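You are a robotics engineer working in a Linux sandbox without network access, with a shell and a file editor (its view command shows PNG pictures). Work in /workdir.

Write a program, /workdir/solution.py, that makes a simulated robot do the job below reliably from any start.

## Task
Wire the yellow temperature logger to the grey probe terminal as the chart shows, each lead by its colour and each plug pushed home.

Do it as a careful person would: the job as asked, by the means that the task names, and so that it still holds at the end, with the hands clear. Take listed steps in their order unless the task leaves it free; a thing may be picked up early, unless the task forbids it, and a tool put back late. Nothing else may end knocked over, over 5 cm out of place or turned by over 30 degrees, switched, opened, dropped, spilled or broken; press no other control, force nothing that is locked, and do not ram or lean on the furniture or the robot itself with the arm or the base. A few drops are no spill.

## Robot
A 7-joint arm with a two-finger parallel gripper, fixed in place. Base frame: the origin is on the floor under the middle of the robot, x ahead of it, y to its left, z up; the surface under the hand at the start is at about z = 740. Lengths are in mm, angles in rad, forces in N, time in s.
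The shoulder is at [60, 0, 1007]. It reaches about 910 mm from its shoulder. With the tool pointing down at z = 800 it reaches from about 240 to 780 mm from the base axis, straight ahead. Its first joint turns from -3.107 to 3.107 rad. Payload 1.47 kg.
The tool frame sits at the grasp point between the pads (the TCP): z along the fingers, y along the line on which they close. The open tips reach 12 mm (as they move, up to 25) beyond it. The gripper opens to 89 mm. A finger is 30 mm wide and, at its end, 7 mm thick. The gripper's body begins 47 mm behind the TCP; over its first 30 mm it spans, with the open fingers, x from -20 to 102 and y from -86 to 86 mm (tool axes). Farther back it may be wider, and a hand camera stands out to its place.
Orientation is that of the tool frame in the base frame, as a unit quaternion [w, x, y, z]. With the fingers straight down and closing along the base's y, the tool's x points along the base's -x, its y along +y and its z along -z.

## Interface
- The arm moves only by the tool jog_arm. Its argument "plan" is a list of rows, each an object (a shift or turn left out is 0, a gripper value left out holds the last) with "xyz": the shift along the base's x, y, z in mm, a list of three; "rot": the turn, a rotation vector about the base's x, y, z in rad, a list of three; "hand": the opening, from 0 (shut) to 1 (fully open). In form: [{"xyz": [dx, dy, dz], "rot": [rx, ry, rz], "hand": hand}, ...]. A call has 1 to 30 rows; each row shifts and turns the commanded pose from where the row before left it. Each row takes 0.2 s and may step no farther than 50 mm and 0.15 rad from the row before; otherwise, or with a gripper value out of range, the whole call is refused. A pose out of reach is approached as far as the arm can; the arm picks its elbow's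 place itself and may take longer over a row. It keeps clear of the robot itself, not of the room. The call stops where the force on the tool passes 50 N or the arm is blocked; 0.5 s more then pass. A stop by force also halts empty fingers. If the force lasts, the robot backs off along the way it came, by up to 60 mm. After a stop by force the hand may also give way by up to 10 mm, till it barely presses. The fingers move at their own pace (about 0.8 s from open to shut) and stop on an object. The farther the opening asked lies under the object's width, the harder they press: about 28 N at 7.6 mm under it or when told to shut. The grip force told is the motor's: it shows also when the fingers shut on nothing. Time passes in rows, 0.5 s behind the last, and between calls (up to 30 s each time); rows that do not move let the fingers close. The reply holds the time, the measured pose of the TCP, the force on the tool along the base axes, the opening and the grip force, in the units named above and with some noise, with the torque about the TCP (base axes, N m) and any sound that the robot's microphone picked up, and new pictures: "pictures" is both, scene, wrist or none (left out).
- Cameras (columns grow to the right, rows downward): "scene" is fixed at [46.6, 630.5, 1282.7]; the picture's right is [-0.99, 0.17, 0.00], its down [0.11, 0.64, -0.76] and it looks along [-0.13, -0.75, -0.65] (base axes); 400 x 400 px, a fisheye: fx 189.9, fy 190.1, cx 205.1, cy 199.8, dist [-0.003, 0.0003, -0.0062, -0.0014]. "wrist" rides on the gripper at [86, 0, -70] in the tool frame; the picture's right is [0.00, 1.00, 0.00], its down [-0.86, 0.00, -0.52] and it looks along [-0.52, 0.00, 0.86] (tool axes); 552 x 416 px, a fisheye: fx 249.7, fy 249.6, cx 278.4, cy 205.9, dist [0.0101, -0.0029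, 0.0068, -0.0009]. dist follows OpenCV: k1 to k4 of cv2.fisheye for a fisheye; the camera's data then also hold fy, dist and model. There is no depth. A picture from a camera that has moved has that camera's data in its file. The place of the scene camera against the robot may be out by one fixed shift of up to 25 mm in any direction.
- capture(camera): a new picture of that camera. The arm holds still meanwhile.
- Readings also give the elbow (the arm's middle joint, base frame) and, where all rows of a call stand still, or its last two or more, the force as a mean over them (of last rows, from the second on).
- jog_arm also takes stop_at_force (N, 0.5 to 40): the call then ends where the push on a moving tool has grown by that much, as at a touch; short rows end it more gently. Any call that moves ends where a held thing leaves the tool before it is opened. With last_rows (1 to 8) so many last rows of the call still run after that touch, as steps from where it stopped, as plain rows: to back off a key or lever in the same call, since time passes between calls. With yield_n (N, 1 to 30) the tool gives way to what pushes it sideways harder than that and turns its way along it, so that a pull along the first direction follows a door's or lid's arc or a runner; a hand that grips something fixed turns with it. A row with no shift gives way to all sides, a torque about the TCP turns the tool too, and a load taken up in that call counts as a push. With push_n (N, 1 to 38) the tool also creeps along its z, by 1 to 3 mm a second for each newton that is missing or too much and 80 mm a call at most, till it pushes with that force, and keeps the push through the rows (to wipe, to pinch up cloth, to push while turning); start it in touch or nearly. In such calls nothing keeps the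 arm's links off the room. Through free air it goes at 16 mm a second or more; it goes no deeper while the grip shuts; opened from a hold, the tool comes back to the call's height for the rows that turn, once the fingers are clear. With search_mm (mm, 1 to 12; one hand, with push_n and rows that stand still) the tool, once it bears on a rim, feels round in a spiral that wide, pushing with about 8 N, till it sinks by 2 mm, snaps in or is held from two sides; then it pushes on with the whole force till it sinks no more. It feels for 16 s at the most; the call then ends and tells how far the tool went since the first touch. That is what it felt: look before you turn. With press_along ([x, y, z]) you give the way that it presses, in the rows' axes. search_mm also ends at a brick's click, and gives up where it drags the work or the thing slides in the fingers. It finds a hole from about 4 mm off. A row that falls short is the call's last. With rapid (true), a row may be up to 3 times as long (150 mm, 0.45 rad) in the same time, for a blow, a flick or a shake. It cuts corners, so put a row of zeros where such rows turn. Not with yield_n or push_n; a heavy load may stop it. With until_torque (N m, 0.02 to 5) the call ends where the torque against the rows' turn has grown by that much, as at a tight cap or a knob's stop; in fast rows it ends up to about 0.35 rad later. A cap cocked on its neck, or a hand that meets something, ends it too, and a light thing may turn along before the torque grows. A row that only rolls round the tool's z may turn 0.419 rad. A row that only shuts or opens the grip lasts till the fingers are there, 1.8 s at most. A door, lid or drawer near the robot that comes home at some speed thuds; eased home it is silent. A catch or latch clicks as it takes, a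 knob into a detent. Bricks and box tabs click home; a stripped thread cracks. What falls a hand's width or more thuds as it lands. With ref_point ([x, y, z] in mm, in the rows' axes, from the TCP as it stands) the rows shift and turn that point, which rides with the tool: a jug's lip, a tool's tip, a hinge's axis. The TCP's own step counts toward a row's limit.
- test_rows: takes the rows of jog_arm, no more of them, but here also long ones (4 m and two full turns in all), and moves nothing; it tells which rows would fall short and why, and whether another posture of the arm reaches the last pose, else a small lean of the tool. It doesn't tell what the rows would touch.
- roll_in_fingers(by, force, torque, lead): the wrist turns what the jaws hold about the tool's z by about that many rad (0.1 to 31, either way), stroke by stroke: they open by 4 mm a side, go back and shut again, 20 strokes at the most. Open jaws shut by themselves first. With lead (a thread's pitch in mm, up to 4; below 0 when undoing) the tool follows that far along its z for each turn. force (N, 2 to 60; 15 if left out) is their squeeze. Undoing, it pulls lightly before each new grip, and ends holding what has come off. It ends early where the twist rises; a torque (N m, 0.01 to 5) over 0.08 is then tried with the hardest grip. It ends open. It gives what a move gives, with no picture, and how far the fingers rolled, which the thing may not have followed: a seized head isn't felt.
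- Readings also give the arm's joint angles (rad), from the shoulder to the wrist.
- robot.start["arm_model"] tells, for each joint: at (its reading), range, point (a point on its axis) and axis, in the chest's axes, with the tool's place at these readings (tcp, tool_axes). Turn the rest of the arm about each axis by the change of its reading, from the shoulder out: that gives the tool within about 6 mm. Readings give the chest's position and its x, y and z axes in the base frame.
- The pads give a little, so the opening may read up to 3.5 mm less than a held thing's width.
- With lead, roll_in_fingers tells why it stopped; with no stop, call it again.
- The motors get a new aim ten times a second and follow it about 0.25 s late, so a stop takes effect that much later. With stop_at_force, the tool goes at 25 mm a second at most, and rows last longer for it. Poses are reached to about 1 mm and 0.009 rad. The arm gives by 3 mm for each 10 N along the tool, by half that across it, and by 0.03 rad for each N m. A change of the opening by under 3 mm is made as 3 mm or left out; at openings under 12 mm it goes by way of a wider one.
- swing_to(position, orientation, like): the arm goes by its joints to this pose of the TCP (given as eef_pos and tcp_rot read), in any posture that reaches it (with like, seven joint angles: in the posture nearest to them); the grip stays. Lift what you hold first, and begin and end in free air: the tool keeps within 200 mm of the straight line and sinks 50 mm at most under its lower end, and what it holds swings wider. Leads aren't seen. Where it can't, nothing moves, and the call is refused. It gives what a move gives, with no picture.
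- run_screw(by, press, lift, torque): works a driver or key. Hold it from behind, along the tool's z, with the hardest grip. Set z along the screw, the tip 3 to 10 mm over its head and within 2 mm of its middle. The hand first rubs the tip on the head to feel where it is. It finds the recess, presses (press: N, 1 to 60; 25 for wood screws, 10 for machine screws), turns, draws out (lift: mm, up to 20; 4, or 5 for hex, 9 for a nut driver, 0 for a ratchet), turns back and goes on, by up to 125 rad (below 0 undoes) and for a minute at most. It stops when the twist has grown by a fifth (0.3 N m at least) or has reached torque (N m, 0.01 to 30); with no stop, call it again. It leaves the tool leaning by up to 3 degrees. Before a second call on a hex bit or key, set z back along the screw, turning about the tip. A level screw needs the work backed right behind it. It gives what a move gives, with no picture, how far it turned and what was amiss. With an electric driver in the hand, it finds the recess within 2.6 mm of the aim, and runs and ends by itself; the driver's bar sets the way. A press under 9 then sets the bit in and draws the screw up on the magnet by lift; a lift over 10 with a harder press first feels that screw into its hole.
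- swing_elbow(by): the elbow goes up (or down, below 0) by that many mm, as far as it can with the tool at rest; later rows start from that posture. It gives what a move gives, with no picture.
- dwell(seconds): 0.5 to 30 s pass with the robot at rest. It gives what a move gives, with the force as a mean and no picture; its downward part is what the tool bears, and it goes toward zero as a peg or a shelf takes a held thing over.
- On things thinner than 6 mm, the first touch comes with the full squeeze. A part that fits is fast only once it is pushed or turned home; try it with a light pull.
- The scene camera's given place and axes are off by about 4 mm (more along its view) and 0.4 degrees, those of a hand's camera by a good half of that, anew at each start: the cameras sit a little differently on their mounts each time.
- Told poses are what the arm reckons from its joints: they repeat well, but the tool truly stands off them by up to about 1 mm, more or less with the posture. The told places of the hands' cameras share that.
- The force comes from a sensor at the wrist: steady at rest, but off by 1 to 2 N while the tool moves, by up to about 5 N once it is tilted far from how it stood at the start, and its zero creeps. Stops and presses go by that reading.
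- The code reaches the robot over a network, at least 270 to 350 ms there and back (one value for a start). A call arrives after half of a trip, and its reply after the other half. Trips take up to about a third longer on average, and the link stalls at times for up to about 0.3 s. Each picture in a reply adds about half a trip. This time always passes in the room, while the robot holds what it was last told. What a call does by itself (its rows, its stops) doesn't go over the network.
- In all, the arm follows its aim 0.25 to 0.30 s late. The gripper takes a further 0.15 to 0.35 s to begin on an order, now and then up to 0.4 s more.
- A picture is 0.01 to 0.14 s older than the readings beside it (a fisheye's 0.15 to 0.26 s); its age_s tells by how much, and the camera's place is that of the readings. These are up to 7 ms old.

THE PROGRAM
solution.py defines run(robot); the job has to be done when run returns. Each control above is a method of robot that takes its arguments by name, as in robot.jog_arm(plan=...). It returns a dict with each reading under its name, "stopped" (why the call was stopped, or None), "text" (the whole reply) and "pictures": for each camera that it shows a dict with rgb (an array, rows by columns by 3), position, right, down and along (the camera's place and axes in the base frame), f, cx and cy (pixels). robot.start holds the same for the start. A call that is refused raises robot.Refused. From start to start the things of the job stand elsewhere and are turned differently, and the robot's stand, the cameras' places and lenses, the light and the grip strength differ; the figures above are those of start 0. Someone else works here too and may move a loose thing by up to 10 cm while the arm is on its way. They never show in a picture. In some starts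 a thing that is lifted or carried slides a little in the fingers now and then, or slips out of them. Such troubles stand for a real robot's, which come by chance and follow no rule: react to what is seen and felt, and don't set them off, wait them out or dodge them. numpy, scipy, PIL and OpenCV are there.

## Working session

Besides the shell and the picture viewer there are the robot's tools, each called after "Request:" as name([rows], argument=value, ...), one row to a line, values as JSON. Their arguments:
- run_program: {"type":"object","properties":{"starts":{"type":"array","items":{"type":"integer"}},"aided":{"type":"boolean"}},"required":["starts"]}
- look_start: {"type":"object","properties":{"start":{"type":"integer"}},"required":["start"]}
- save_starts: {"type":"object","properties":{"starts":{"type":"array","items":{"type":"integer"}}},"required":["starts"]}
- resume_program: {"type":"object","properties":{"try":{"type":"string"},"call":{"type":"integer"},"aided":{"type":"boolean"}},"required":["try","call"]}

Start 0 reads:
clock: 0.0
eef_pos: [392.5, 361.6, 1069.0]
tcp_rot: [0.0, 0.0, 1.0, 0.0]
wrist_force: [0.0, 0.0, 0.0]
ft_torque: [0.0, 0.0, 0.0]
grip_width: 88.8
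grip_force: 0.1
joint angles: [0.805, 0.042, 0.023, 1.698, -0.002, 1.401, -2.314]
elbow: [103.9, 48.0, 1298.0]
chest position: [-0.0, -0.1, 1006.9]
chest axes: [[1.0, 0.0, 0.0], [0.0, 1.0, 0.0], [0.0, 0.0, 1.0]]
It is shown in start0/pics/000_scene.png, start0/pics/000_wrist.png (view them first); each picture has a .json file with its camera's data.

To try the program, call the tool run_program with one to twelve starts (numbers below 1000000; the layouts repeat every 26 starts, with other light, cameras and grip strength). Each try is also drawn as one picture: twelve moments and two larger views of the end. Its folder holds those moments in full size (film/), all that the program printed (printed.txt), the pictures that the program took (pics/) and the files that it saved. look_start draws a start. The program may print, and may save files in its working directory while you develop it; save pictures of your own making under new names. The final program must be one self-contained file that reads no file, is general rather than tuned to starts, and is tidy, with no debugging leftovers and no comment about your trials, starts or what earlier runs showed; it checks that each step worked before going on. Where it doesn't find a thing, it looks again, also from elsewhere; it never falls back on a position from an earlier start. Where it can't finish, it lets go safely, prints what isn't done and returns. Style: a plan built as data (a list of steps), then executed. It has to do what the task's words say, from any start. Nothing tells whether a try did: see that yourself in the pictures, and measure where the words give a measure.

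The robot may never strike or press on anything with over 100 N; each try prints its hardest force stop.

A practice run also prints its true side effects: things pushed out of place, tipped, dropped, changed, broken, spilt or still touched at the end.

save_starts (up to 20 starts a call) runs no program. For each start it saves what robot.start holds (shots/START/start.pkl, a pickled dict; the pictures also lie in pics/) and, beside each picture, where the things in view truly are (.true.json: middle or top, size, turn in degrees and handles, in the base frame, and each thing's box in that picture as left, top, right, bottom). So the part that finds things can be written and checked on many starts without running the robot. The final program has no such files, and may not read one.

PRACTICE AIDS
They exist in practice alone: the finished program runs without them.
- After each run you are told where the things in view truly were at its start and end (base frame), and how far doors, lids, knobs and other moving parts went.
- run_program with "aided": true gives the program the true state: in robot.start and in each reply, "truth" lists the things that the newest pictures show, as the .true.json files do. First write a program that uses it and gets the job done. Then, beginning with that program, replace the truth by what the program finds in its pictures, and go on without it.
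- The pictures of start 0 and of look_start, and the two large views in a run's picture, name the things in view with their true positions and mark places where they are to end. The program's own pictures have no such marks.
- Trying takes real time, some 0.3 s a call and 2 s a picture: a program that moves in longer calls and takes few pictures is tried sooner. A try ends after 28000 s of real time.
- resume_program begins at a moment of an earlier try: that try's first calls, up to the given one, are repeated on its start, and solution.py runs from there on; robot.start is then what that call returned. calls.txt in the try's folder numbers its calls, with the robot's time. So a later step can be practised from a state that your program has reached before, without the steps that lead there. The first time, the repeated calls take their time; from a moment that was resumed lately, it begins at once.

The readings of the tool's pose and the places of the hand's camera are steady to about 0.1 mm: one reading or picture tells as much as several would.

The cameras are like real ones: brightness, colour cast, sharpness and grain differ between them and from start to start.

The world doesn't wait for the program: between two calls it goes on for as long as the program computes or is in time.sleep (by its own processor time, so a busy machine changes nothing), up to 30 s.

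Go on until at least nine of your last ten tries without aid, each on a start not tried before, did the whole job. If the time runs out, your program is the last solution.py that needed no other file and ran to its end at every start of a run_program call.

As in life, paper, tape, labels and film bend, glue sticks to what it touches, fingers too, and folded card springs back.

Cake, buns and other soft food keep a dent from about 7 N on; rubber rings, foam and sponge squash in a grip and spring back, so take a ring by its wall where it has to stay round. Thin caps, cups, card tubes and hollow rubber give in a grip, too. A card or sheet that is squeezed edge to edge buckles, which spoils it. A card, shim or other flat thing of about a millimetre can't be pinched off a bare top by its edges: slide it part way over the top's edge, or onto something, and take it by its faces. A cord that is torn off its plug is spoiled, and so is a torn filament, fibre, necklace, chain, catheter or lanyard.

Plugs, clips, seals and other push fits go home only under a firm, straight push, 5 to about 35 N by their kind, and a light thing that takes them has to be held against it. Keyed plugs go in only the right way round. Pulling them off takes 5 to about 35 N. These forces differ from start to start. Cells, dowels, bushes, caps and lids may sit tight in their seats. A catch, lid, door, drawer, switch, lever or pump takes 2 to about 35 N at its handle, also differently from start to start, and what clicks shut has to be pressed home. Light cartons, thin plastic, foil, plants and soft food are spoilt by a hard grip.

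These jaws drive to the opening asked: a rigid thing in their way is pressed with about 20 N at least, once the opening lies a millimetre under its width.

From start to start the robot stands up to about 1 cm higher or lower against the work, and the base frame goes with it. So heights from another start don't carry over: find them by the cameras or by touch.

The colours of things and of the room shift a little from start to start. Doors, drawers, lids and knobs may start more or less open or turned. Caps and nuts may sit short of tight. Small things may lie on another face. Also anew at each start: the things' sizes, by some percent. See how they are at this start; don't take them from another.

```bash
cd /workdir; ls -laR . | head -50; cat start0/pics/*.json; nproc; free -g
```

```text
.:
total 16
drwxr-xr-x  4 agent agent 4096 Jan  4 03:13 .
drwxr-xr-x 22 root  root  4096 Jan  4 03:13 ..
drwxr-xr-x  2 agent agent 4096 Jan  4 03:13 pics
drwxr-xr-x  3 agent agent 4096 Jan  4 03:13 start0

./pics:
total 8
drwxr-xr-x 2 agent agent 4096 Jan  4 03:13 .
drwxr-xr-x 4 agent agent 4096 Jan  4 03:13 ..

./start0:
total 12
drwxr-xr-x 3 agent agent 4096 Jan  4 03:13 .
drwxr-xr-x 4 agent agent 4096 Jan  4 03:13 ..
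drwxr-xr-x 2 agent agent 4096 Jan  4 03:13 pics

./start0/pics:
total 640
drwxr-xr-x 2 agent agent   4096 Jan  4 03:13 .
drwxr-xr-x 3 agent agent   4096 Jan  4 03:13 ..
-rw-r--r-- 1 agent agent    271 Jan  1  1970 000_scene.json
-rw-r--r-- 1 agent agent 270545 Jan  1  1970 000_scene.png
-rw-r--r-- 1 agent agent    270 Jan  1  1970 000_wrist.json
-rw-r--r-- 1 agent agent 362926 Jan  1  1970 000_wrist.png
{"position": [46.6, 630.5, 1282.7], "right": [-0.9856, 0.1691, 0.0], "down": [0.1105, 0.6436, -0.7573], "along": [-0.1281, -0.7464, -0.653], "f": 189.9, "cx": 205.1, "cy": 199.8, "fy": 190.1, "dist": [-0.003, 0.0003, -0.0062, -0.0014], "model": "fisheye", "age_s": 0.215}{"position": [308.1, 360.8, 1139.8], "right": [-0.0007, 1.0, -0.0014], "down": [0.8553, 0.0013, 0.518], "along": [0.518, -0.0009, -0.8553], "f": 249.7, "cx": 278.4, "cy": 205.9, "fy": 249.6, "dist": [0.0101, -0.0029, 0.0068, -0.0009], "model": "fisheye", "age_s": 0.227}2
               total        used        free      shared  buff/cache   available
Mem:               3           0           3           0           0           3
Swap:              0           0           0
```

View /workdir/start0/pics/000_scene.png

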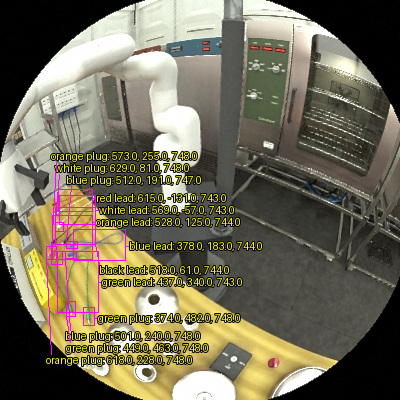

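View /workdir/start0/pics/000_wrist.png

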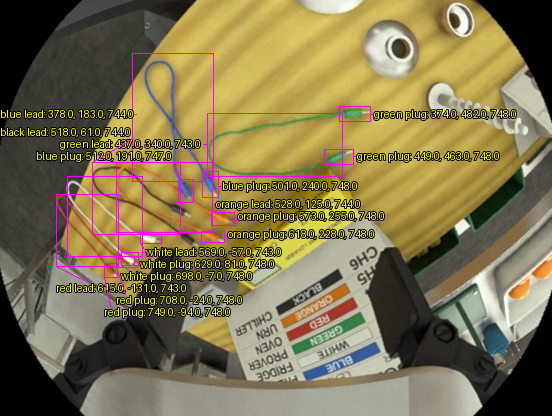

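Request:
save_starts(starts=[0,1,2,3,4,5,6,7,8,9,10,11,12])

```text
shots/0: start.pkl, pics/000_scene.true.json, pics/000_wrist.true.json
shots/1: start.pkl, pics/000_scene.true.json, pics/000_wrist.true.json
shots/2: start.pkl, pics/000_scene.true.json, pics/000_wrist.true.json
shots/3: start.pkl, pics/000_scene.true.json, pics/000_wrist.true.json
shots/4: start.pkl, pics/000_scene.true.json, pics/000_wrist.true.json
shots/5: start.pkl, pics/000_scene.true.json, pics/000_wrist.true.json
shots/6: start.pkl, pics/000_scene.true.json, pics/000_wrist.true.json
shots/7: start.pkl, pics/000_scene.true.json, pics/000_wrist.true.json
shots/8: start.pkl, pics/000_scene.true.json, pics/000_wrist.true.json
shots/9: start.pkl, pics/000_scene.true.json, pics/000_wrist.true.json
shots/10: start.pkl, pics/000_scene.true.json, pics/000_wrist.true.json
shots/11: start.pkl, pics/000_scene.true.json, pics/000_wrist.true.json
shots/12: start.pkl, pics/000_scene.true.json, pics/000_wrist.true.json
```

Request:
look_start(start=1)

```text
clock: 0.0
eef_pos: [389.4, 92.2, 1093.2]
tcp_rot: [0.0, -0.001, 1.0, 0.001]
wrist_force: [0.0, 0.0, 0.0]
ft_torque: [0.0, 0.0, 0.0]
grip_width: 88.8
grip_force: 0.0
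joint angles: [1.36, -0.707, -0.73, 2.091, -0.447, 1.613, -2.4]
elbow: [61.1, -164.1, 1254.9]
chest position: [-0.0, -0.1, 1007.1]
chest axes: [[1.0, 0.0002, 0.0], [-0.0002, 1.0, 0.0], [0.0, 0.0, 1.0]]
pictures: runs/002_start1/pics/000_scene.png, runs/002_start1/pics/000_wrist.png
```

```bash
cd /workdir; ls -R shots/0; cat shots/0/pics/000_wrist.true.json; echo; cat shots/0/pics/000_scene.true.json; python3 -c "
import pickle
s=pickle.load(open('shots/0/start.pkl','rb'))
for k,v in s.items():
    if k=='pictures':
        for c,p in v.items(): print(c,{a:(b if a!='rgb' else b.shape) for a,b in p.items()})
    else: print(k,v)
"; pip list 2>/dev/null
```

```text
shots/0:
pics
start.pkl

shots/0/pics:
000_scene.json
000_scene.png
000_scene.true.json
000_wrist.json
000_wrist.png
000_wrist.true.json
{"time_s": 0.0, "things": [{"name": "blue lead", "centre": [378.0, 183.0, 744.0], "corners": [[288.0, 149.0, 742.0], [490.0, 183.0, 747.0], [479.0, 232.0, 747.0], [284.0, 183.0, 743.0]], "top_z": 748.0, "box": [132, 53, 213, 181]}, {"name": "blue plug", "centre": [512.0, 191.0, 747.0], "size": [15.0, 15.0, 50.0], "yaw": -72.0, "tilt": 90, "foot_top_z": [739.0, 756.0], "box": [178, 179, 193, 202]}, {"name": "blue plug", "centre": [501.0, 240.0, 748.0], "size": [15.0, 15.0, 50.0], "yaw": -71.0, "tilt": 90, "foot_top_z": [740.0, 755.0], "box": [202, 171, 218, 197]}, {"name": "white lead", "centre": [569.0, -57.0, 743.0], "corners": [[484.0, -100.0, 742.0], [512.0, -128.0, 742.0], [681.0, -22.0, 747.0], [623.0, 59.0, 747.0]], "top_z": 748.0, "box": [67, 176, 142, 256]}, {"name": "white plug", "centre": [629.0, 81.0, 748.0], "size": [15.0, 15.0, 50.0], "yaw": -17.0, "tilt": 90, "foot_top_z": [740.0, 755.0], "box": [140, 234, 161, 243]}, {"name": "white plug", "centre": [698.0, -7.0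, 748.0], "size": [15.0, 15.0, 50.0], "yaw": -47.0, "tilt": 90, "foot_top_z": [740.0, 755.0], "box": [121, 252, 138, 265]}, {"name": "green lead", "centre": [437.0, 340.0, 743.0], "corners": [[426.0, 248.0, 742.0], [470.0, 257.0, 742.0], [459.0, 442.0, 747.0], [377.0, 459.0, 747.0]], "top_z": 748.0, "box": [207, 113, 342, 176]}, {"name": "green plug", "centre": [374.0, 482.0, 748.0], "size": [15.0, 15.0, 50.0], "yaw": 9.0, "tilt": 90, "foot_top_z": [740.0, 755.0], "box": [339, 106, 370, 121]}, {"name": "green plug", "centre": [449.0, 463.0, 748.0], "size": [15.0, 15.0, 50.0], "yaw": 26.0, "tilt": 90, "foot_top_z": [740.0, 755.0], "box": [324, 149, 353, 164]}, {"name": "red lead", "centre": [615.0, -131.0, 743.0], "corners": [[540.0, -191.0, 740.0], [728.0, -103.0, 747.0], [695.0, -43.0, 747.0], [522.0, -158.0, 741.0]], "top_z": 748.0, "box": [56, 194, 118, 266]}, {"name": "red plug", "centre": [708.0, -24.0, 748.0], "size": [15.0, 15.0, 50.0], "yaw": -35.0, "tilt": 90, "foot_top_z": [740.0, 755.0], "box": [116, 256, 134, 267]}, {"name": "red plug", "centre": [749.0, -94.0, 748.0], "size": [15.0, 15.0, 50.0], "yaw": -69.0, "tilt": 90, "foot_top_z": [740.0, 755.0], "box": [104, 263, 117, 277]}, {"name": "orange lead", "centre": [528.0, 125.0, 744.0], "corners": [[459.0, 68.0, 746.0], [509.0, 37.0, 743.0], [606.0, 208.0, 747.0], [561.0, 235.0, 747.0]], "top_z": 748.0, "box": [116, 162, 212, 232]}, {"name": "orange plug", "centre": [573.0, 255.0, 748.0], "size": [15.0, 15.0, 50.0], "yaw": -31.0, "tilt": 90, "foot_top_z": [740.0, 755.0], "box": [211, 212, 234, 225]}, {"name": "orange plug", "centre": [618.0, 228.0, 748.0], "size": [15.0, 15.0, 50.0], "yaw": -31.0, "tilt": 90, "foot_top_z": [740.0, 755.0], "box": [201, 231, 224, 242]}, {"name": "black lead", "centre": [518.0,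 61.0, 744.0], "corners": [[460.0, -4.0, 742.0], [496.0, -28.0, 742.0], [611.0, 157.0, 748.0], [543.0, 150.0, 747.0]], "top_z": 748.0, "box": [92, 162, 180, 234]}]}
{"time_s": 0.0, "things": [{"name": "blue lead", "centre": [378.0, 183.0, 744.0], "corners": [[288.0, 149.0, 742.0], [490.0, 183.0, 747.0], [479.0, 232.0, 747.0], [284.0, 183.0, 743.0]], "top_z": 748.0, "box": [73, 229, 125, 260]}, {"name": "blue plug", "centre": [512.0, 191.0, 747.0], "size": [15.0, 15.0, 50.0], "yaw": -72.0, "tilt": 90, "foot_top_z": [739.0, 756.0], "box": [66, 241, 77, 248]}, {"name": "blue plug", "centre": [501.0, 240.0, 748.0], "size": [15.0, 15.0, 50.0], "yaw": -71.0, "tilt": 90, "foot_top_z": [740.0, 755.0], "box": [65, 251, 76, 258]}, {"name": "white lead", "centre": [569.0, -57.0, 743.0], "corners": [[484.0, -100.0, 742.0], [512.0, -128.0, 742.0], [681.0, -22.0, 747.0], [623.0, 59.0, 747.0]], "top_z": 748.0, "box": [59, 195, 95, 224]}, {"name": "white plug", "centre": [629.0, 81.0, 748.0], "size": [15.0, 15.0, 50.0], "yaw": -17.0, "tilt": 90, "foot_top_z": [740.0, 755.0], "box": [55, 222, 63, 231]}, {"name": "white plug", "centre": [698.0, -7.0, 748.0], "size": [15.0, 15.0, 50.0], "yaw": -47.0, "tilt": 90, "foot_top_z": [740.0, 755.0]}, {"name": "green lead", "centre": [437.0, 340.0, 743.0], "corners": [[426.0, 248.0, 742.0], [470.0, 257.0, 742.0], [459.0, 442.0, 747.0], [377.0, 459.0, 747.0]], "top_z": 748.0, "box": [57, 251, 98, 312]}, {"name": "green plug", "centre": [374.0, 482.0, 748.0], "size": [15.0, 15.0, 50.0], "yaw": 9.0, "tilt": 90, "foot_top_z": [740.0, 755.0], "box": [83, 307, 94, 325]}, {"name": "green plug", "centre": [449.0, 463.0, 748.0], "size": [15.0, 15.0, 50.0], "yaw": 26.0, "tilt": 90, "foot_top_z": [740.0, 755.0], "box": [66, 301, 75, 316]}, {"name": "red lead",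 "centre": [615.0, -131.0, 743.0], "corners": [[540.0, -191.0, 740.0], [728.0, -103.0, 747.0], [695.0, -43.0, 747.0], [522.0, -158.0, 741.0]], "top_z": 748.0, "box": [58, 189, 92, 211]}, {"name": "red plug", "centre": [708.0, -24.0, 748.0], "size": [15.0, 15.0, 50.0], "yaw": -35.0, "tilt": 90, "foot_top_z": [740.0, 755.0]}, {"name": "red plug", "centre": [749.0, -94.0, 748.0], "size": [15.0, 15.0, 50.0], "yaw": -69.0, "tilt": 90, "foot_top_z": [740.0, 755.0]}, {"name": "orange lead", "centre": [528.0, 125.0, 744.0], "corners": [[459.0, 68.0, 746.0], [509.0, 37.0, 743.0], [606.0, 208.0, 747.0], [561.0, 235.0, 747.0]], "top_z": 748.0, "box": [52, 215, 92, 259]}, {"name": "orange plug", "centre": [573.0, 255.0, 748.0], "size": [15.0, 15.0, 50.0], "yaw": -31.0, "tilt": 90, "foot_top_z": [740.0, 755.0], "box": [51, 251, 62, 264]}, {"name": "orange plug", "centre": [618.0, 228.0, 748.0], "size": [15.0, 15.0, 50.0], "yaw": -31.0, "tilt": 90, "foot_top_z": [740.0, 755.0], "box": [46, 246, 56, 259]}, {"name": "black lead", "centre": [518.0, 61.0, 744.0], "corners": [[460.0, -4.0, 742.0], [496.0, -28.0, 742.0], [611.0, 157.0, 748.0], [543.0, 150.0, 747.0]], "top_z": 748.0, "box": [55, 207, 95, 244]}]}stopped None
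text clock: 0.0
eef_pos: [392.5, 361.6, 1069.0]
tcp_rot: [0.0, 0.0, 1.0, 0.0]
wrist_force: [0.0, 0.0, 0.0]
ft_torque: [0.0, 0.0, 0.0]
grip_width: 88.8
grip_force: 0.1
joint angles: [0.805, 0.042, 0.023, 1.698, -0.002, 1.401, -2.314]
elbow: [103.9, 48.0, 1298.0]
chest position: [-0.0, -0.1, 1006.9]
chest axes: [[1.0, 0.0, 0.0], [0.0, 1.0, 0.0], [0.0, 0.0, 1.0]]
clock 0.0
eef_pos [392.5, 361.6, 1069.0]
tcp_rot [0.0, 0.0, 1.0, 0.0]
wrist_force [0.0, 0.0, 0.0]
ft_torque [0.0, 0.0, 0.0]
grip_width 88.8
grip_force 0.1
joint angles [0.805, 0.042, 0.023, 1.698, -0.002, 1.401, -2.314]
elbow [103.9, 48.0, 1298.0]
chest position [-0.0, -0.1, 1006.9]
chest axes [[1.0, 0.0, 0.0], [0.0, 1.0, 0.0], [0.0, 0.0, 1.0]]
scene {'position': array([  46.6,  630.5, 1282.7]), 'right': array([-0.9856,  0.1691,  0.    ]), 'down': array([ 0.1105,  0.6436, -0.7573]), 'along': array([-0.1281, -0.7464, -0.653 ]), 'f': 189.9, 'cx': 205.1, 'cy': 199.8, 'fy': 190.1, 'dist': array([-0.003 ,  0.0003, -0.0062, -0.0014]), 'model': 'fisheye', 'age_s': 0.215, 'rgb': (400, 400, 3)}
wrist {'position': array([ 308.1,  360.8, 1139.8]), 'right': array([-7.0e-04,  1.0e+00, -1.4e-03]), 'down': array([0.8553, 0.0013, 0.518 ]), 'along': array([ 0.518 , -0.0009, -0.8553]), 'f': 249.7, 'cx': 278.4, 'cy': 205.9, 'fy': 249.6, 'dist': array([ 0.0101, -0.0029,  0.0068, -0.0009]), 'model': 'fisheye', 'age_s': 0.227, 'rgb': (416, 552, 3)}
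arm_model {'at': [0.80442, 0.04224, 0.02339, 1.69838, -0.0014, 1.40132, -2.31396], 'range': [[-3.05433, 3.05433], [-2.02458, 2.05949], [-3.05433, 3.05433], [-0.05236, 3.15905], [-3.05433, 3.05433], [-1.65806, 3.10669], [-3.05433, 3.05433]], 'point': [[60.0, 0.0, 0.0], [60.0, 0.0, 0.0], [68.6, 8.9, 292.7], [104.1, 47.5, 290.5], [341.3, 305.8, 309.0], [341.3, 305.8, 309.0], [392.7, 361.7, 212.0]], 'axis': [[0.0, 0.0, 1.0], [-0.7204, 0.6935, 0.0], [0.0293, 0.0304, 0.9991], [-0.7364, 0.6765, 0.001], [0.6667, 0.7259, -0.1689], [-0.7366, 0.6764, -0.0005], [0.0002, -0.0005, -1.0]], 'slides': [False, False, False, False, False, False, False], 'tcp': [392.8, 361.6, 62.2], 'tool_axes': [[-1.0, -0.0004, -0.0002], [-0.0004, 1.0, -0.0005], [0.0002, -0.0005, -1.0]]}
```

View /workdir/runs/002_start1/pics/000_wrist.png

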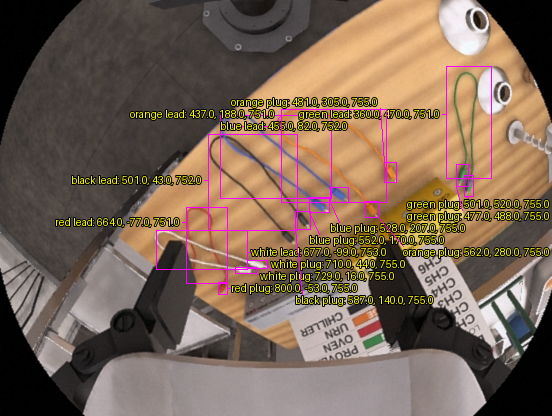

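View /workdir/runs/002_start1/pics/000_scene.png

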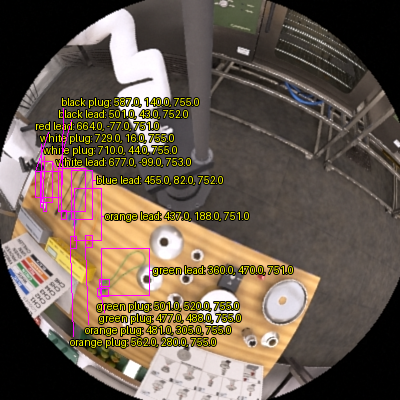

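```bash
cd /workdir; mkdir -p v; cat > mont.py <<'E'
import sys, cv2, numpy as np
def mont(files,out,cols=2,scale=1.0):
    ims=[cv2.imread(f) if isinstance(f,str) else f for f in files]
    ims=[cv2.resize(i,None,fx=scale,fy=scale,interpolation=cv2.INTER_CUBIC) for i in ims]
    h=max(i.shape[0] for i in ims); w=max(i.shape[1] for i in ims)
    rows=(len(ims)+cols-1)//cols
    M=np.zeros((rows*h,cols*w,3),np.uint8)
    for k,i in enumerate(ims):
        M[k//cols*h:k//cols*h+i.shape[0],k%cols*w:k%cols*w+i.shape[1]]=i
    cv2.imwrite(out,M)
if __name__=='__main__':
    mont(sys.argv[4:],sys.argv[1],int(sys.argv[2]),float(sys.argv[3]))
E
python3 mont.py v/a.png 3 1.0 shots/{0,1,2,3,4,5,6,7,8,9,10,11}/pics/000_wrist.png
python3 mont.py v/b.png 4 1.0 shots/{0,1,2,3,4,5,6,7,8,9,10,11}/pics/000_scene.png; python3 -V; python3 -c "import cv2,scipy,numpy,PIL;print(cv2.__version__,scipy.__version__,numpy.__version__,PIL.__version__)"; fc-list | head; which gcc g++
```

```text
Python 3.13.15
4.12.0 1.16.1 2.3.5 12.3.0bash: fc-list: command not found
which: no gcc in (/usr/local/sbin:/usr/local/bin:/usr/sbin:/usr/bin:/sbin:/bin)
which: no g++ in (/usr/local/sbin:/usr/local/bin:/usr/sbin:/usr/bin:/sbin:/bin)
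```

View /workdir/v/a.png

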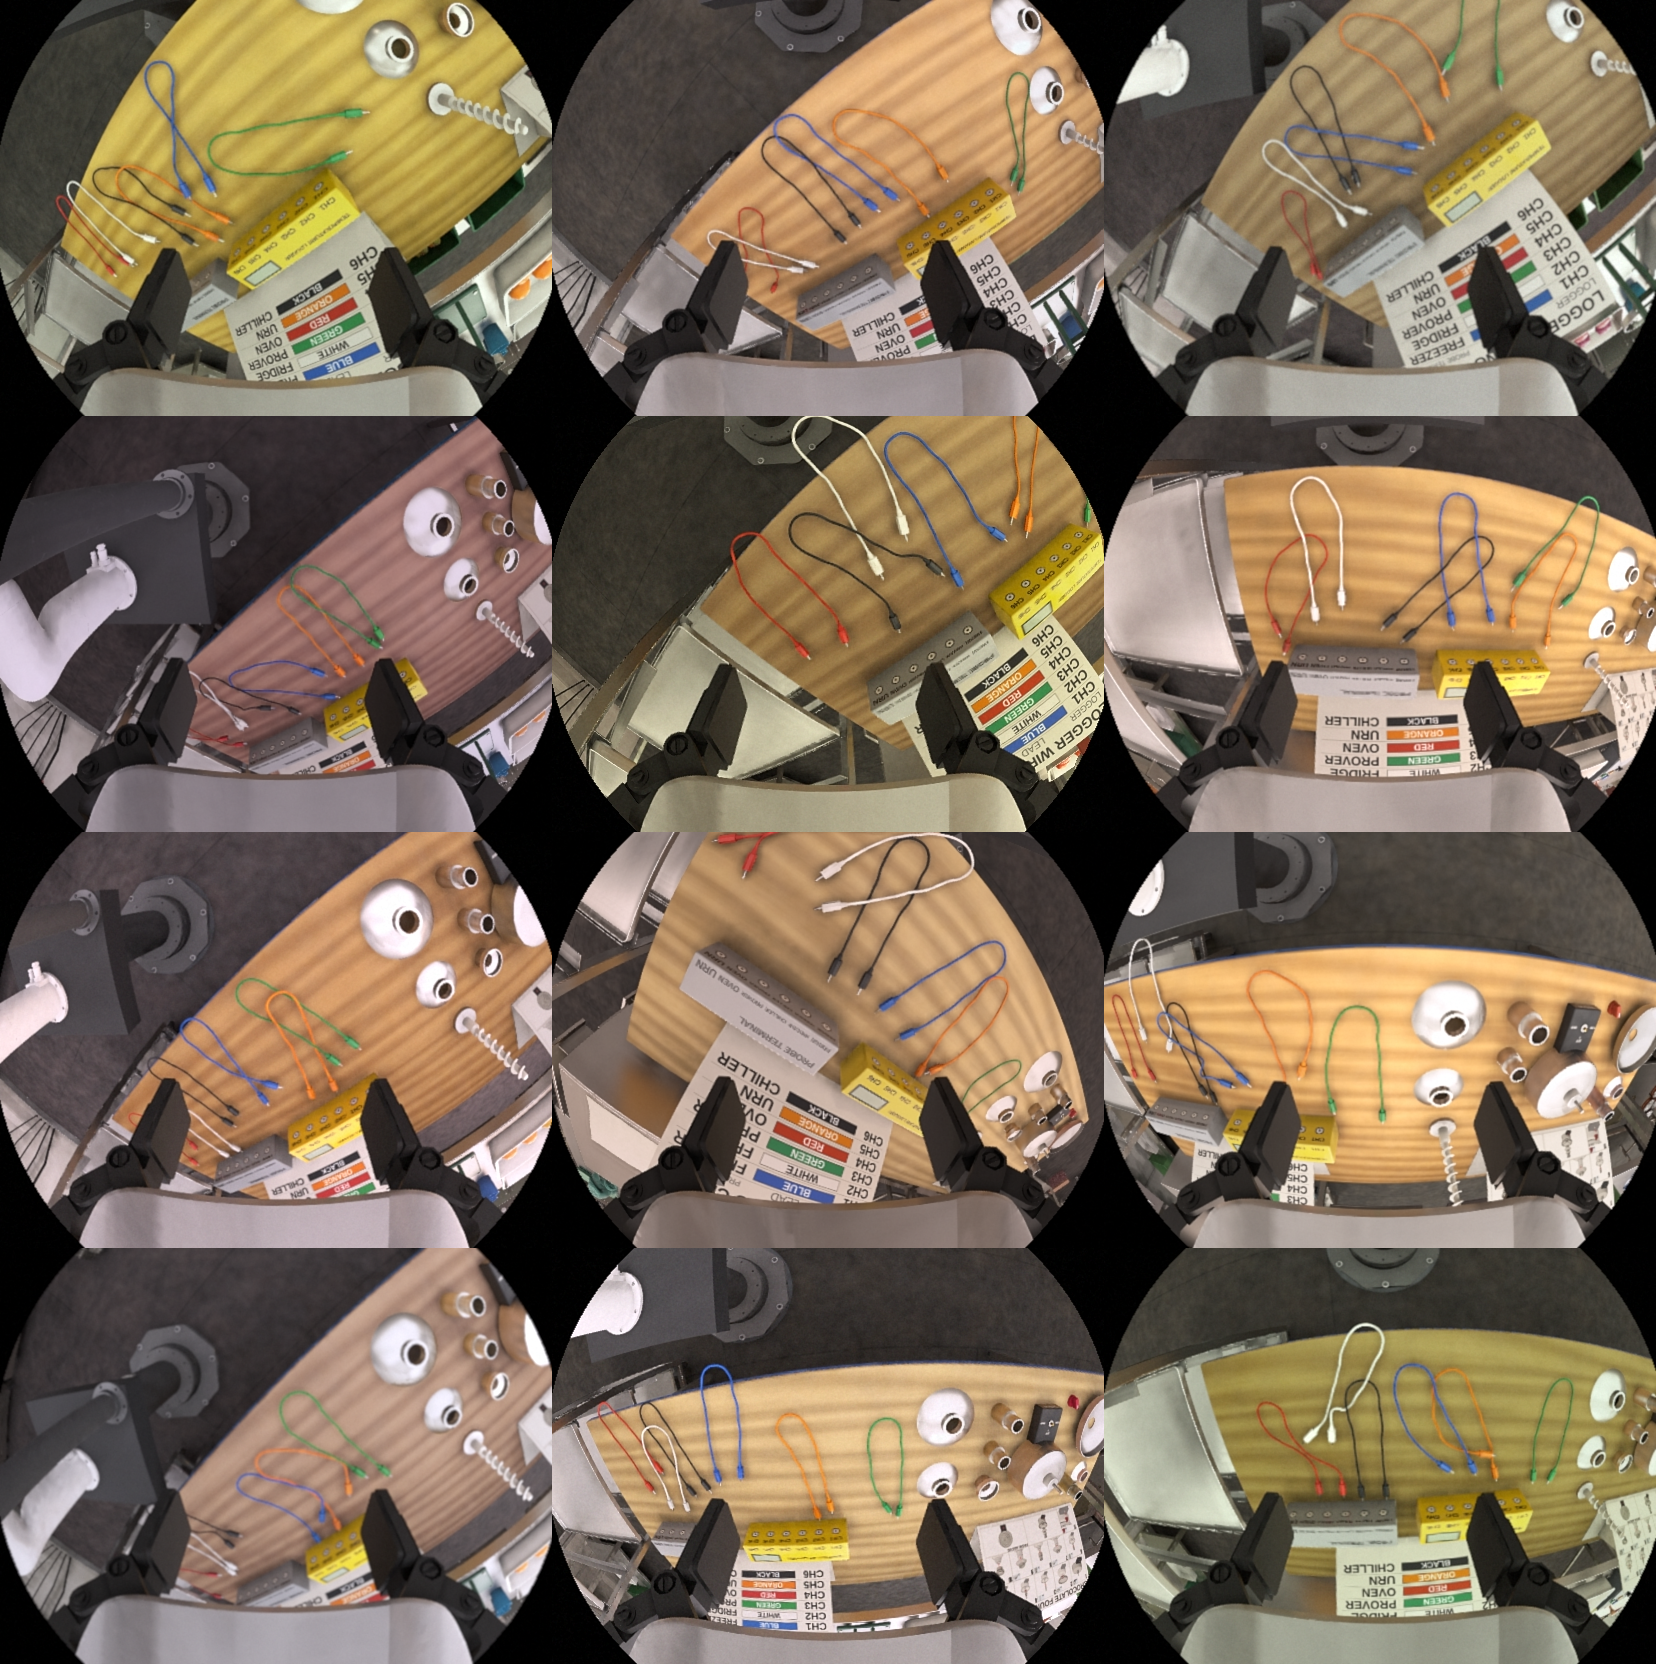

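View /workdir/v/b.png

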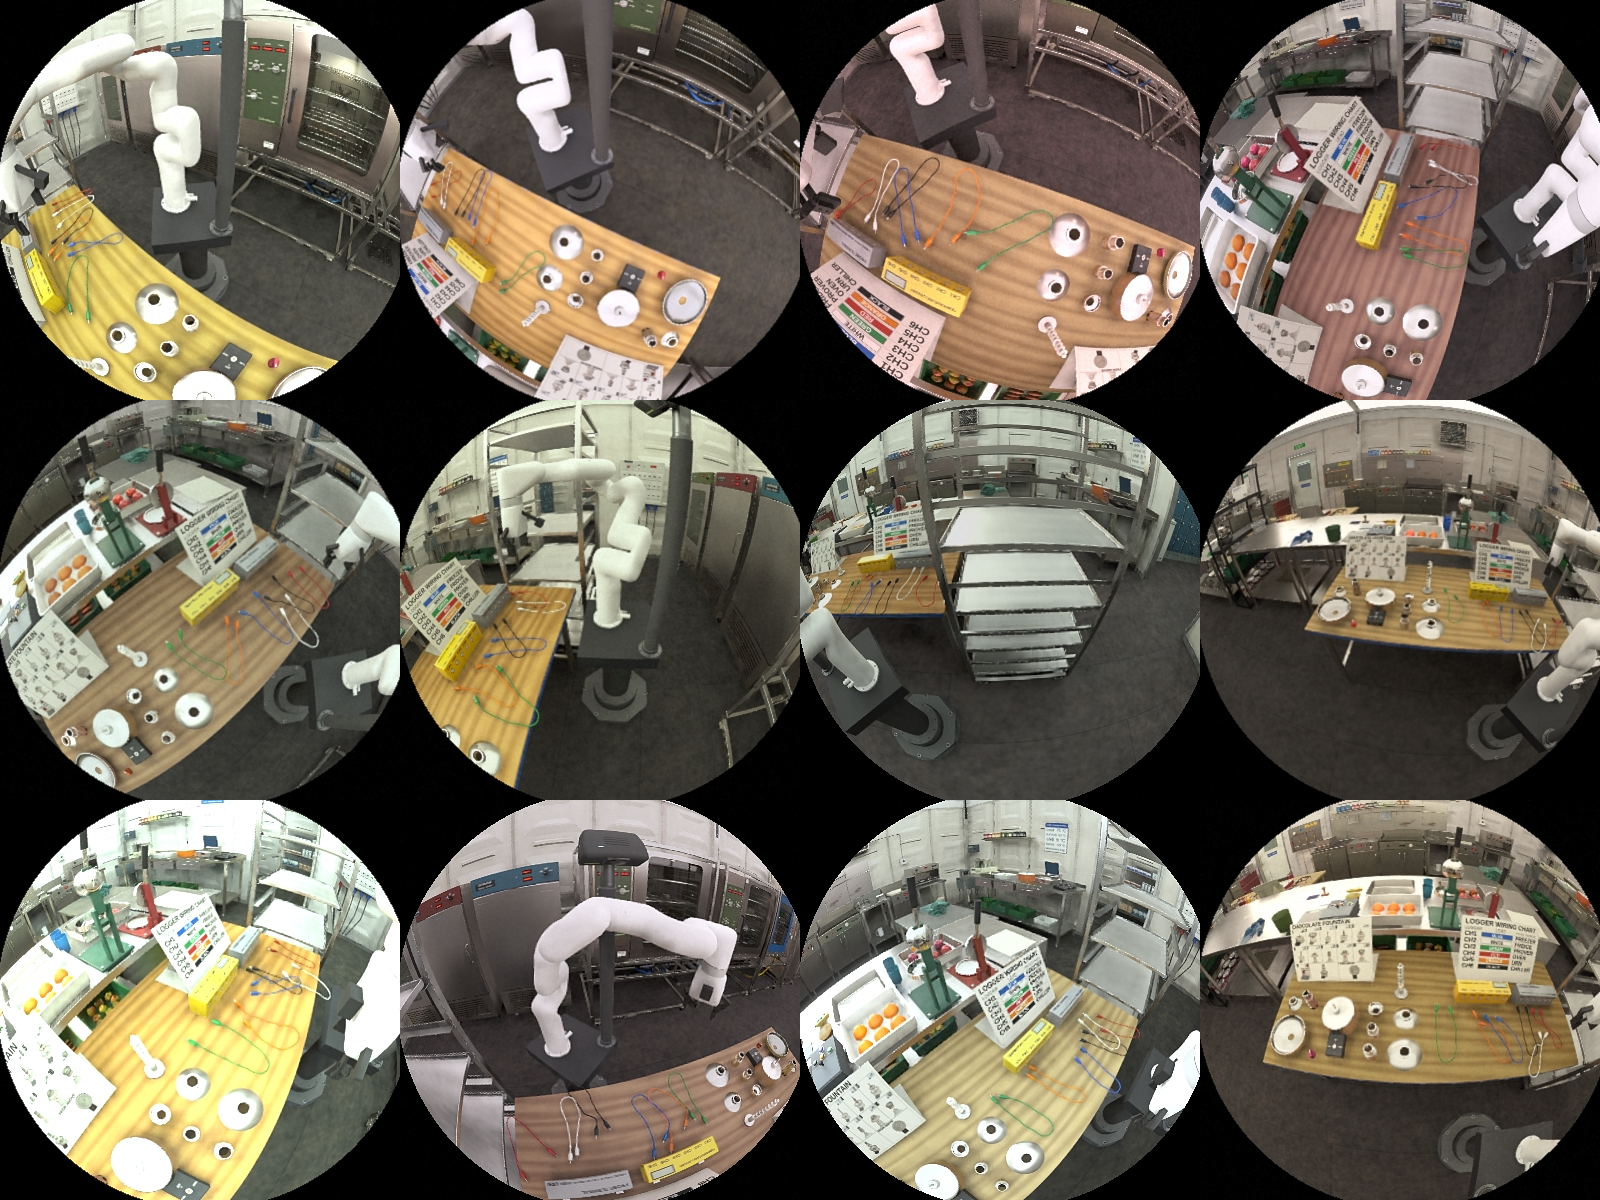

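Request:
save_starts(starts=[13,14,15,16,17,18,19,20,21,22,23,24,25])

```text
shots/13: start.pkl, pics/000_scene.true.json, pics/000_wrist.true.json
shots/14: start.pkl, pics/000_scene.true.json, pics/000_wrist.true.json
shots/15: start.pkl, pics/000_scene.true.json, pics/000_wrist.true.json
shots/16: start.pkl, pics/000_scene.true.json, pics/000_wrist.true.json
shots/17: start.pkl, pics/000_scene.true.json, pics/000_wrist.true.json
shots/18: start.pkl, pics/000_scene.true.json, pics/000_wrist.true.json
shots/19: start.pkl, pics/000_scene.true.json, pics/000_wrist.true.json
shots/20: start.pkl, pics/000_scene.true.json, pics/000_wrist.true.json
shots/21: start.pkl, pics/000_scene.true.json, pics/000_wrist.true.json
shots/22: start.pkl, pics/000_scene.true.json, pics/000_wrist.true.json
shots/23: start.pkl, pics/000_scene.true.json, pics/000_wrist.true.json
shots/24: start.pkl, pics/000_scene.true.json, pics/000_wrist.true.json
shots/25: start.pkl, pics/000_scene.true.json, pics/000_wrist.true.json
```

```bash
cd /workdir; python3 mont.py v/a.png 3 1.0 shots/{12,13,14,15,16,17,18,19,20,21,22,23,24,25}/pics/000_wrist.png
python3 - <<'E'
import pickle,json,numpy as np
names={}
for s in range(26):
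    st=pickle.load(open(f'shots/{s}/start.pkl','rb'))
    print(s,st['eef_pos'],st['tcp_rot'],st['joint angles'],st['pictures']['scene']['position'],st['pictures']['wrist']['f'],st['pictures']['wrist']['rgb'].shape)
    for c in('scene','wrist'):
        for t in json.load(open(f'shots/{s}/pics/000_{c}.true.json'))['things']:
            names.setdefault(t['name'],[]).append((s,t))
for n,v in names.items(): print(n,len(v),v[0])
E
```

```text
0 [392.5, 361.6, 1069.0] [0.0, 0.0, 1.0, 0.0] [0.805, 0.042, 0.023, 1.698, -0.002, 1.401, -2.314] [  46.6  630.5 1282.7] 249.7 (416, 552, 3)
1 [389.4, 92.2, 1093.2] [0.0, -0.001, 1.0, 0.001] [1.36, -0.707, -0.73, 2.091, -0.447, 1.613, -2.4] [  47.5  494.6 1441.9] 249.7 (416, 552, 3)
2 [223.3, 463.8, 1123.5] [0.0, 0.0, 1.0, 0.001] [1.23, 0.066, 0.002, 1.513, 0.002, 1.56, -1.909] [  47.4  645.1 1280.2] 249.7 (416, 552, 3)
3 [-17.4, 359.6, 1096.8] [0.0, 0.001, 1.0, 0.0] [1.778, -0.368, 0.003, 2.035, 0.002, 1.473, -1.358] [  61.2  643.5 1439.9] 249.7 (416, 552, 3)
4 [412.1, 210.0, 1043.6] [0.0, 0.0, 1.0, 0.001] [0.948, -0.253, -0.365, 2.066, -0.091, 1.312, -2.524] [  62.1  649.9 1439.9] 249.7 (416, 552, 3)
5 [370.5, 50.9, 1084.9] [0.0, -0.001, 1.0, 0.0] [1.023, -0.709, -0.576, 2.19, -0.361, 1.574, -2.58] [  51.   628.8 1288.4] 249.7 (416, 552, 3)
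6 [15.4, 531.5, 1073.2] [-0.001, 0.0, 1.0, 0.001] [1.653, 0.192, 0.002, 1.501, 0.002, 1.447, -1.487] [ 234.3 -487.6 1279.2] 249.7 (416, 552, 3)
7 [415.2, -336.1, 1051.4] [-0.001, -0.001, 1.0, -0.002] [-0.834, 0.031, 0.08, 1.765, -0.005, 1.346, 2.386] [ 236.7  639.9 1442.6] 249.7 (416, 552, 3)
8 [258.4, 433.4, 1025.5] [0.0, 0.0, 1.0, 0.0] [1.107, -0.005, 0.037, 1.878, 0.0, 1.269, -1.998] [ 408.5  635.7 1278.4] 249.7 (416, 552, 3)
9 [-145.0, 503.3, 1072.8] [0.0, 0.0, 1.0, 0.0] [1.941, 0.23, 0.021, 1.45, -0.005, 1.461, -1.182] [ 383.   488.7 1449.2] 249.7 (416, 552, 3)
10 [237.9, 407.9, 1090.1] [0.0, 0.0, 1.0, 0.0] [1.14, -0.112, 0.017, 1.812, 0.002, 1.442, -1.983] [ 413.6  638.1 1431.7] 249.7 (416, 552, 3)
11 [447.4, -5.0, 1081.1] [0.0, 0.0, 1.0, 0.0] [1.381, -0.737, -0.955, 1.988, -0.581, 1.625, -2.608] [ 234.3  501.4 1432. ] 249.7 (416, 552, 3)
12 [398.4, 235.7, 1078.3] [0.001, 0.0, 1.0, 0.0] [0.784, -0.229, -0.154, 1.96, -0.035, 1.408, -2.501] [  53.   637.2 1437.1] 249.7 (416, 552, 3)
13 [45.5, 475.0, 1068.4] [0.0, 0.0, 1.0, 0.001] [1.599, -0.016, 0.002, 1.768, 0.0, 1.388, -1.541] [ 224.1  636.8 1445.6] 249.7 (416, 552, 3)
14 [461.9, -34.3, 1077.8] [0.001, -0.001, 1.0, -0.002] [1.379, -0.726, -1.019, 1.948, -0.607, 1.621, -2.679] [  68.5  485.1 1450. ] 249.7 (416, 552, 3)
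15 [73.3, 408.6, 1104.2] [0.0, 0.0, 1.0, 0.0] [1.534, -0.229, 0.003, 1.888, 0.0, 1.482, -1.604] [ 232.4 -488.5 1271.6] 249.7 (416, 552, 3)
16 [471.8, 250.2, 1094.2] [0.0, -0.001, 1.0, 0.0] [0.482, 0.017, 0.065, 1.656, 0.0, 1.47, -2.595] [  63.   480.4 1444.4] 249.7 (416, 552, 3)
17 [384.8, 256.4, 1094.8] [-0.001, 0.001, 1.0, -0.001] [0.728, -0.215, -0.051, 1.901, -0.012, 1.456, -2.461] [ 233.   630.5 1444. ] 249.7 (416, 552, 3)
18 [228.4, 276.4, 1081.3] [0.0, 0.001, 1.0, 0.001] [1.025, -0.525, -0.002, 2.201, 0.0, 1.464, -2.117] [  41.  -632.1 1436.2] 249.7 (416, 552, 3)
19 [468.8, 254.4, 1122.1] [0.0, 0.0, 1.0, -0.001] [0.428, 0.031, 0.133, 1.56, -0.005, 1.55, -2.581] [  62.1  479.  1455.4] 249.7 (416, 552, 3)
20 [16.5, 358.6, 1061.6] [0.0, 0.0, 1.0, 0.0] [1.681, -0.4, 0.009, 2.161, 0.003, 1.379, -1.454] [  66.7  647.  1278.7] 249.7 (416, 552, 3)
21 [401.6, -351.8, 1038.3] [0.001, 0.0, 1.0, 0.001] [-0.874, 0.037, 0.075, 1.792, -0.002, 1.312, 2.342] [ 218.7  623.9 1289.6] 249.7 (416, 552, 3)
22 [474.1, -145.3, 1032.9] [-0.001, -0.001, 1.0, 0.0] [-1.004, -0.166, 0.618, 1.997, 0.099, 1.285, 2.719] [ 237.6  497.  1282. ] 249.7 (416, 552, 3)
23 [441.5, -133.8, 1095.6] [0.0, 0.0, 1.0, 0.0] [-0.782, -0.269, 0.377, 1.93, 0.099, 1.463, 2.714] [ 404.1  632.7 1440.5] 249.7 (416, 552, 3)
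24 [186.1, 391.5, 1053.7] [0.0, 0.001, 1.0, 0.0] [1.253, -0.23, 0.003, 2.035, 0.002, 1.337, -1.883] [ 233.2  493.6 1276.3] 249.7 (416, 552, 3)
25 [418.8, -187.9, 1031.0] [0.0, 0.0, 1.0, 0.0] [-0.756, -0.257, 0.244, 2.117, 0.065, 1.276, 2.604] [  65.   504.8 1447. ] 249.7 (416, 552, 3)
blue lead 52 (0, {'name': 'blue lead', 'centre': [378.0, 183.0, 744.0], 'corners': [[288.0, 149.0, 742.0], [490.0, 183.0, 747.0], [479.0, 232.0, 747.0], [284.0, 183.0, 743.0]], 'top_z': 748.0, 'box': [73, 229, 125, 260]})
blue plug 104 (0, {'name': 'blue plug', 'centre': [512.0, 191.0, 747.0], 'size': [15.0, 15.0, 50.0], 'yaw': -72.0, 'tilt': 90, 'foot_top_z': [739.0, 756.0], 'box': [66, 241, 77, 248]})
white lead 52 (0, {'name': 'white lead', 'centre': [569.0, -57.0, 743.0], 'corners': [[484.0, -100.0, 742.0], [512.0, -128.0, 742.0], [681.0, -22.0, 747.0], [623.0, 59.0, 747.0]], 'top_z': 748.0, 'box': [59, 195, 95, 224]})
white plug 104 (0, {'name': 'white plug', 'centre': [629.0, 81.0, 748.0], 'size': [15.0, 15.0, 50.0], 'yaw': -17.0, 'tilt': 90, 'foot_top_z': [740.0, 755.0], 'box': [55, 222, 63, 231]})
green lead 52 (0, {'name': 'green lead', 'centre': [437.0, 340.0, 743.0], 'corners': [[426.0, 248.0, 742.0], [470.0, 257.0, 742.0], [459.0, 442.0, 747.0], [377.0, 459.0, 747.0]], 'top_z': 748.0, 'box': [57, 251, 98, 312]})
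green plug 100 (0, {'name': 'green plug', 'centre': [374.0, 482.0, 748.0], 'size': [15.0, 15.0, 50.0], 'yaw': 9.0, 'tilt': 90, 'foot_top_z': [740.0, 755.0], 'box': [83, 307, 94, 325]})
red lead 52 (0, {'name': 'red lead', 'centre': [615.0, -131.0, 743.0], 'corners': [[540.0, -191.0, 740.0], [728.0, -103.0, 747.0], [695.0, -43.0, 747.0], [522.0, -158.0, 741.0]], 'top_z': 748.0, 'box': [58, 189, 92, 211]})
red plug 100 (0, {'name': 'red plug', 'centre': [708.0, -24.0, 748.0], 'size': [15.0, 15.0, 50.0], 'yaw': -35.0, 'tilt': 90, 'foot_top_z': [740.0, 755.0]})
orange lead 52 (0, {'name': 'orange lead', 'centre': [528.0, 125.0, 744.0], 'corners': [[459.0, 68.0, 746.0], [509.0, 37.0, 743.0], [606.0, 208.0, 747.0], [561.0, 235.0, 747.0]], 'top_z': 748.0, 'box': [52, 215, 92, 259]})
orange plug 102 (0, {'name': 'orange plug', 'centre': [573.0, 255.0, 748.0], 'size': [15.0, 15.0, 50.0], 'yaw': -31.0, 'tilt': 90, 'foot_top_z': [740.0, 755.0], 'box': [51, 251, 62, 264]})
black lead 52 (0, {'name': 'black lead', 'centre': [518.0, 61.0, 744.0], 'corners': [[460.0, -4.0, 742.0], [496.0, -28.0, 742.0], [611.0, 157.0, 748.0], [543.0, 150.0, 747.0]], 'top_z': 748.0, 'box': [55, 207, 95, 244]})
black plug 10 (1, {'name': 'black plug', 'centre': [587.0, 140.0, 755.0], 'size': [14.0, 14.0, 49.0], 'yaw': -55.0, 'tilt': 90, 'foot_top_z': [747.0, 763.0], 'box': [61, 210, 66, 219]})
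```

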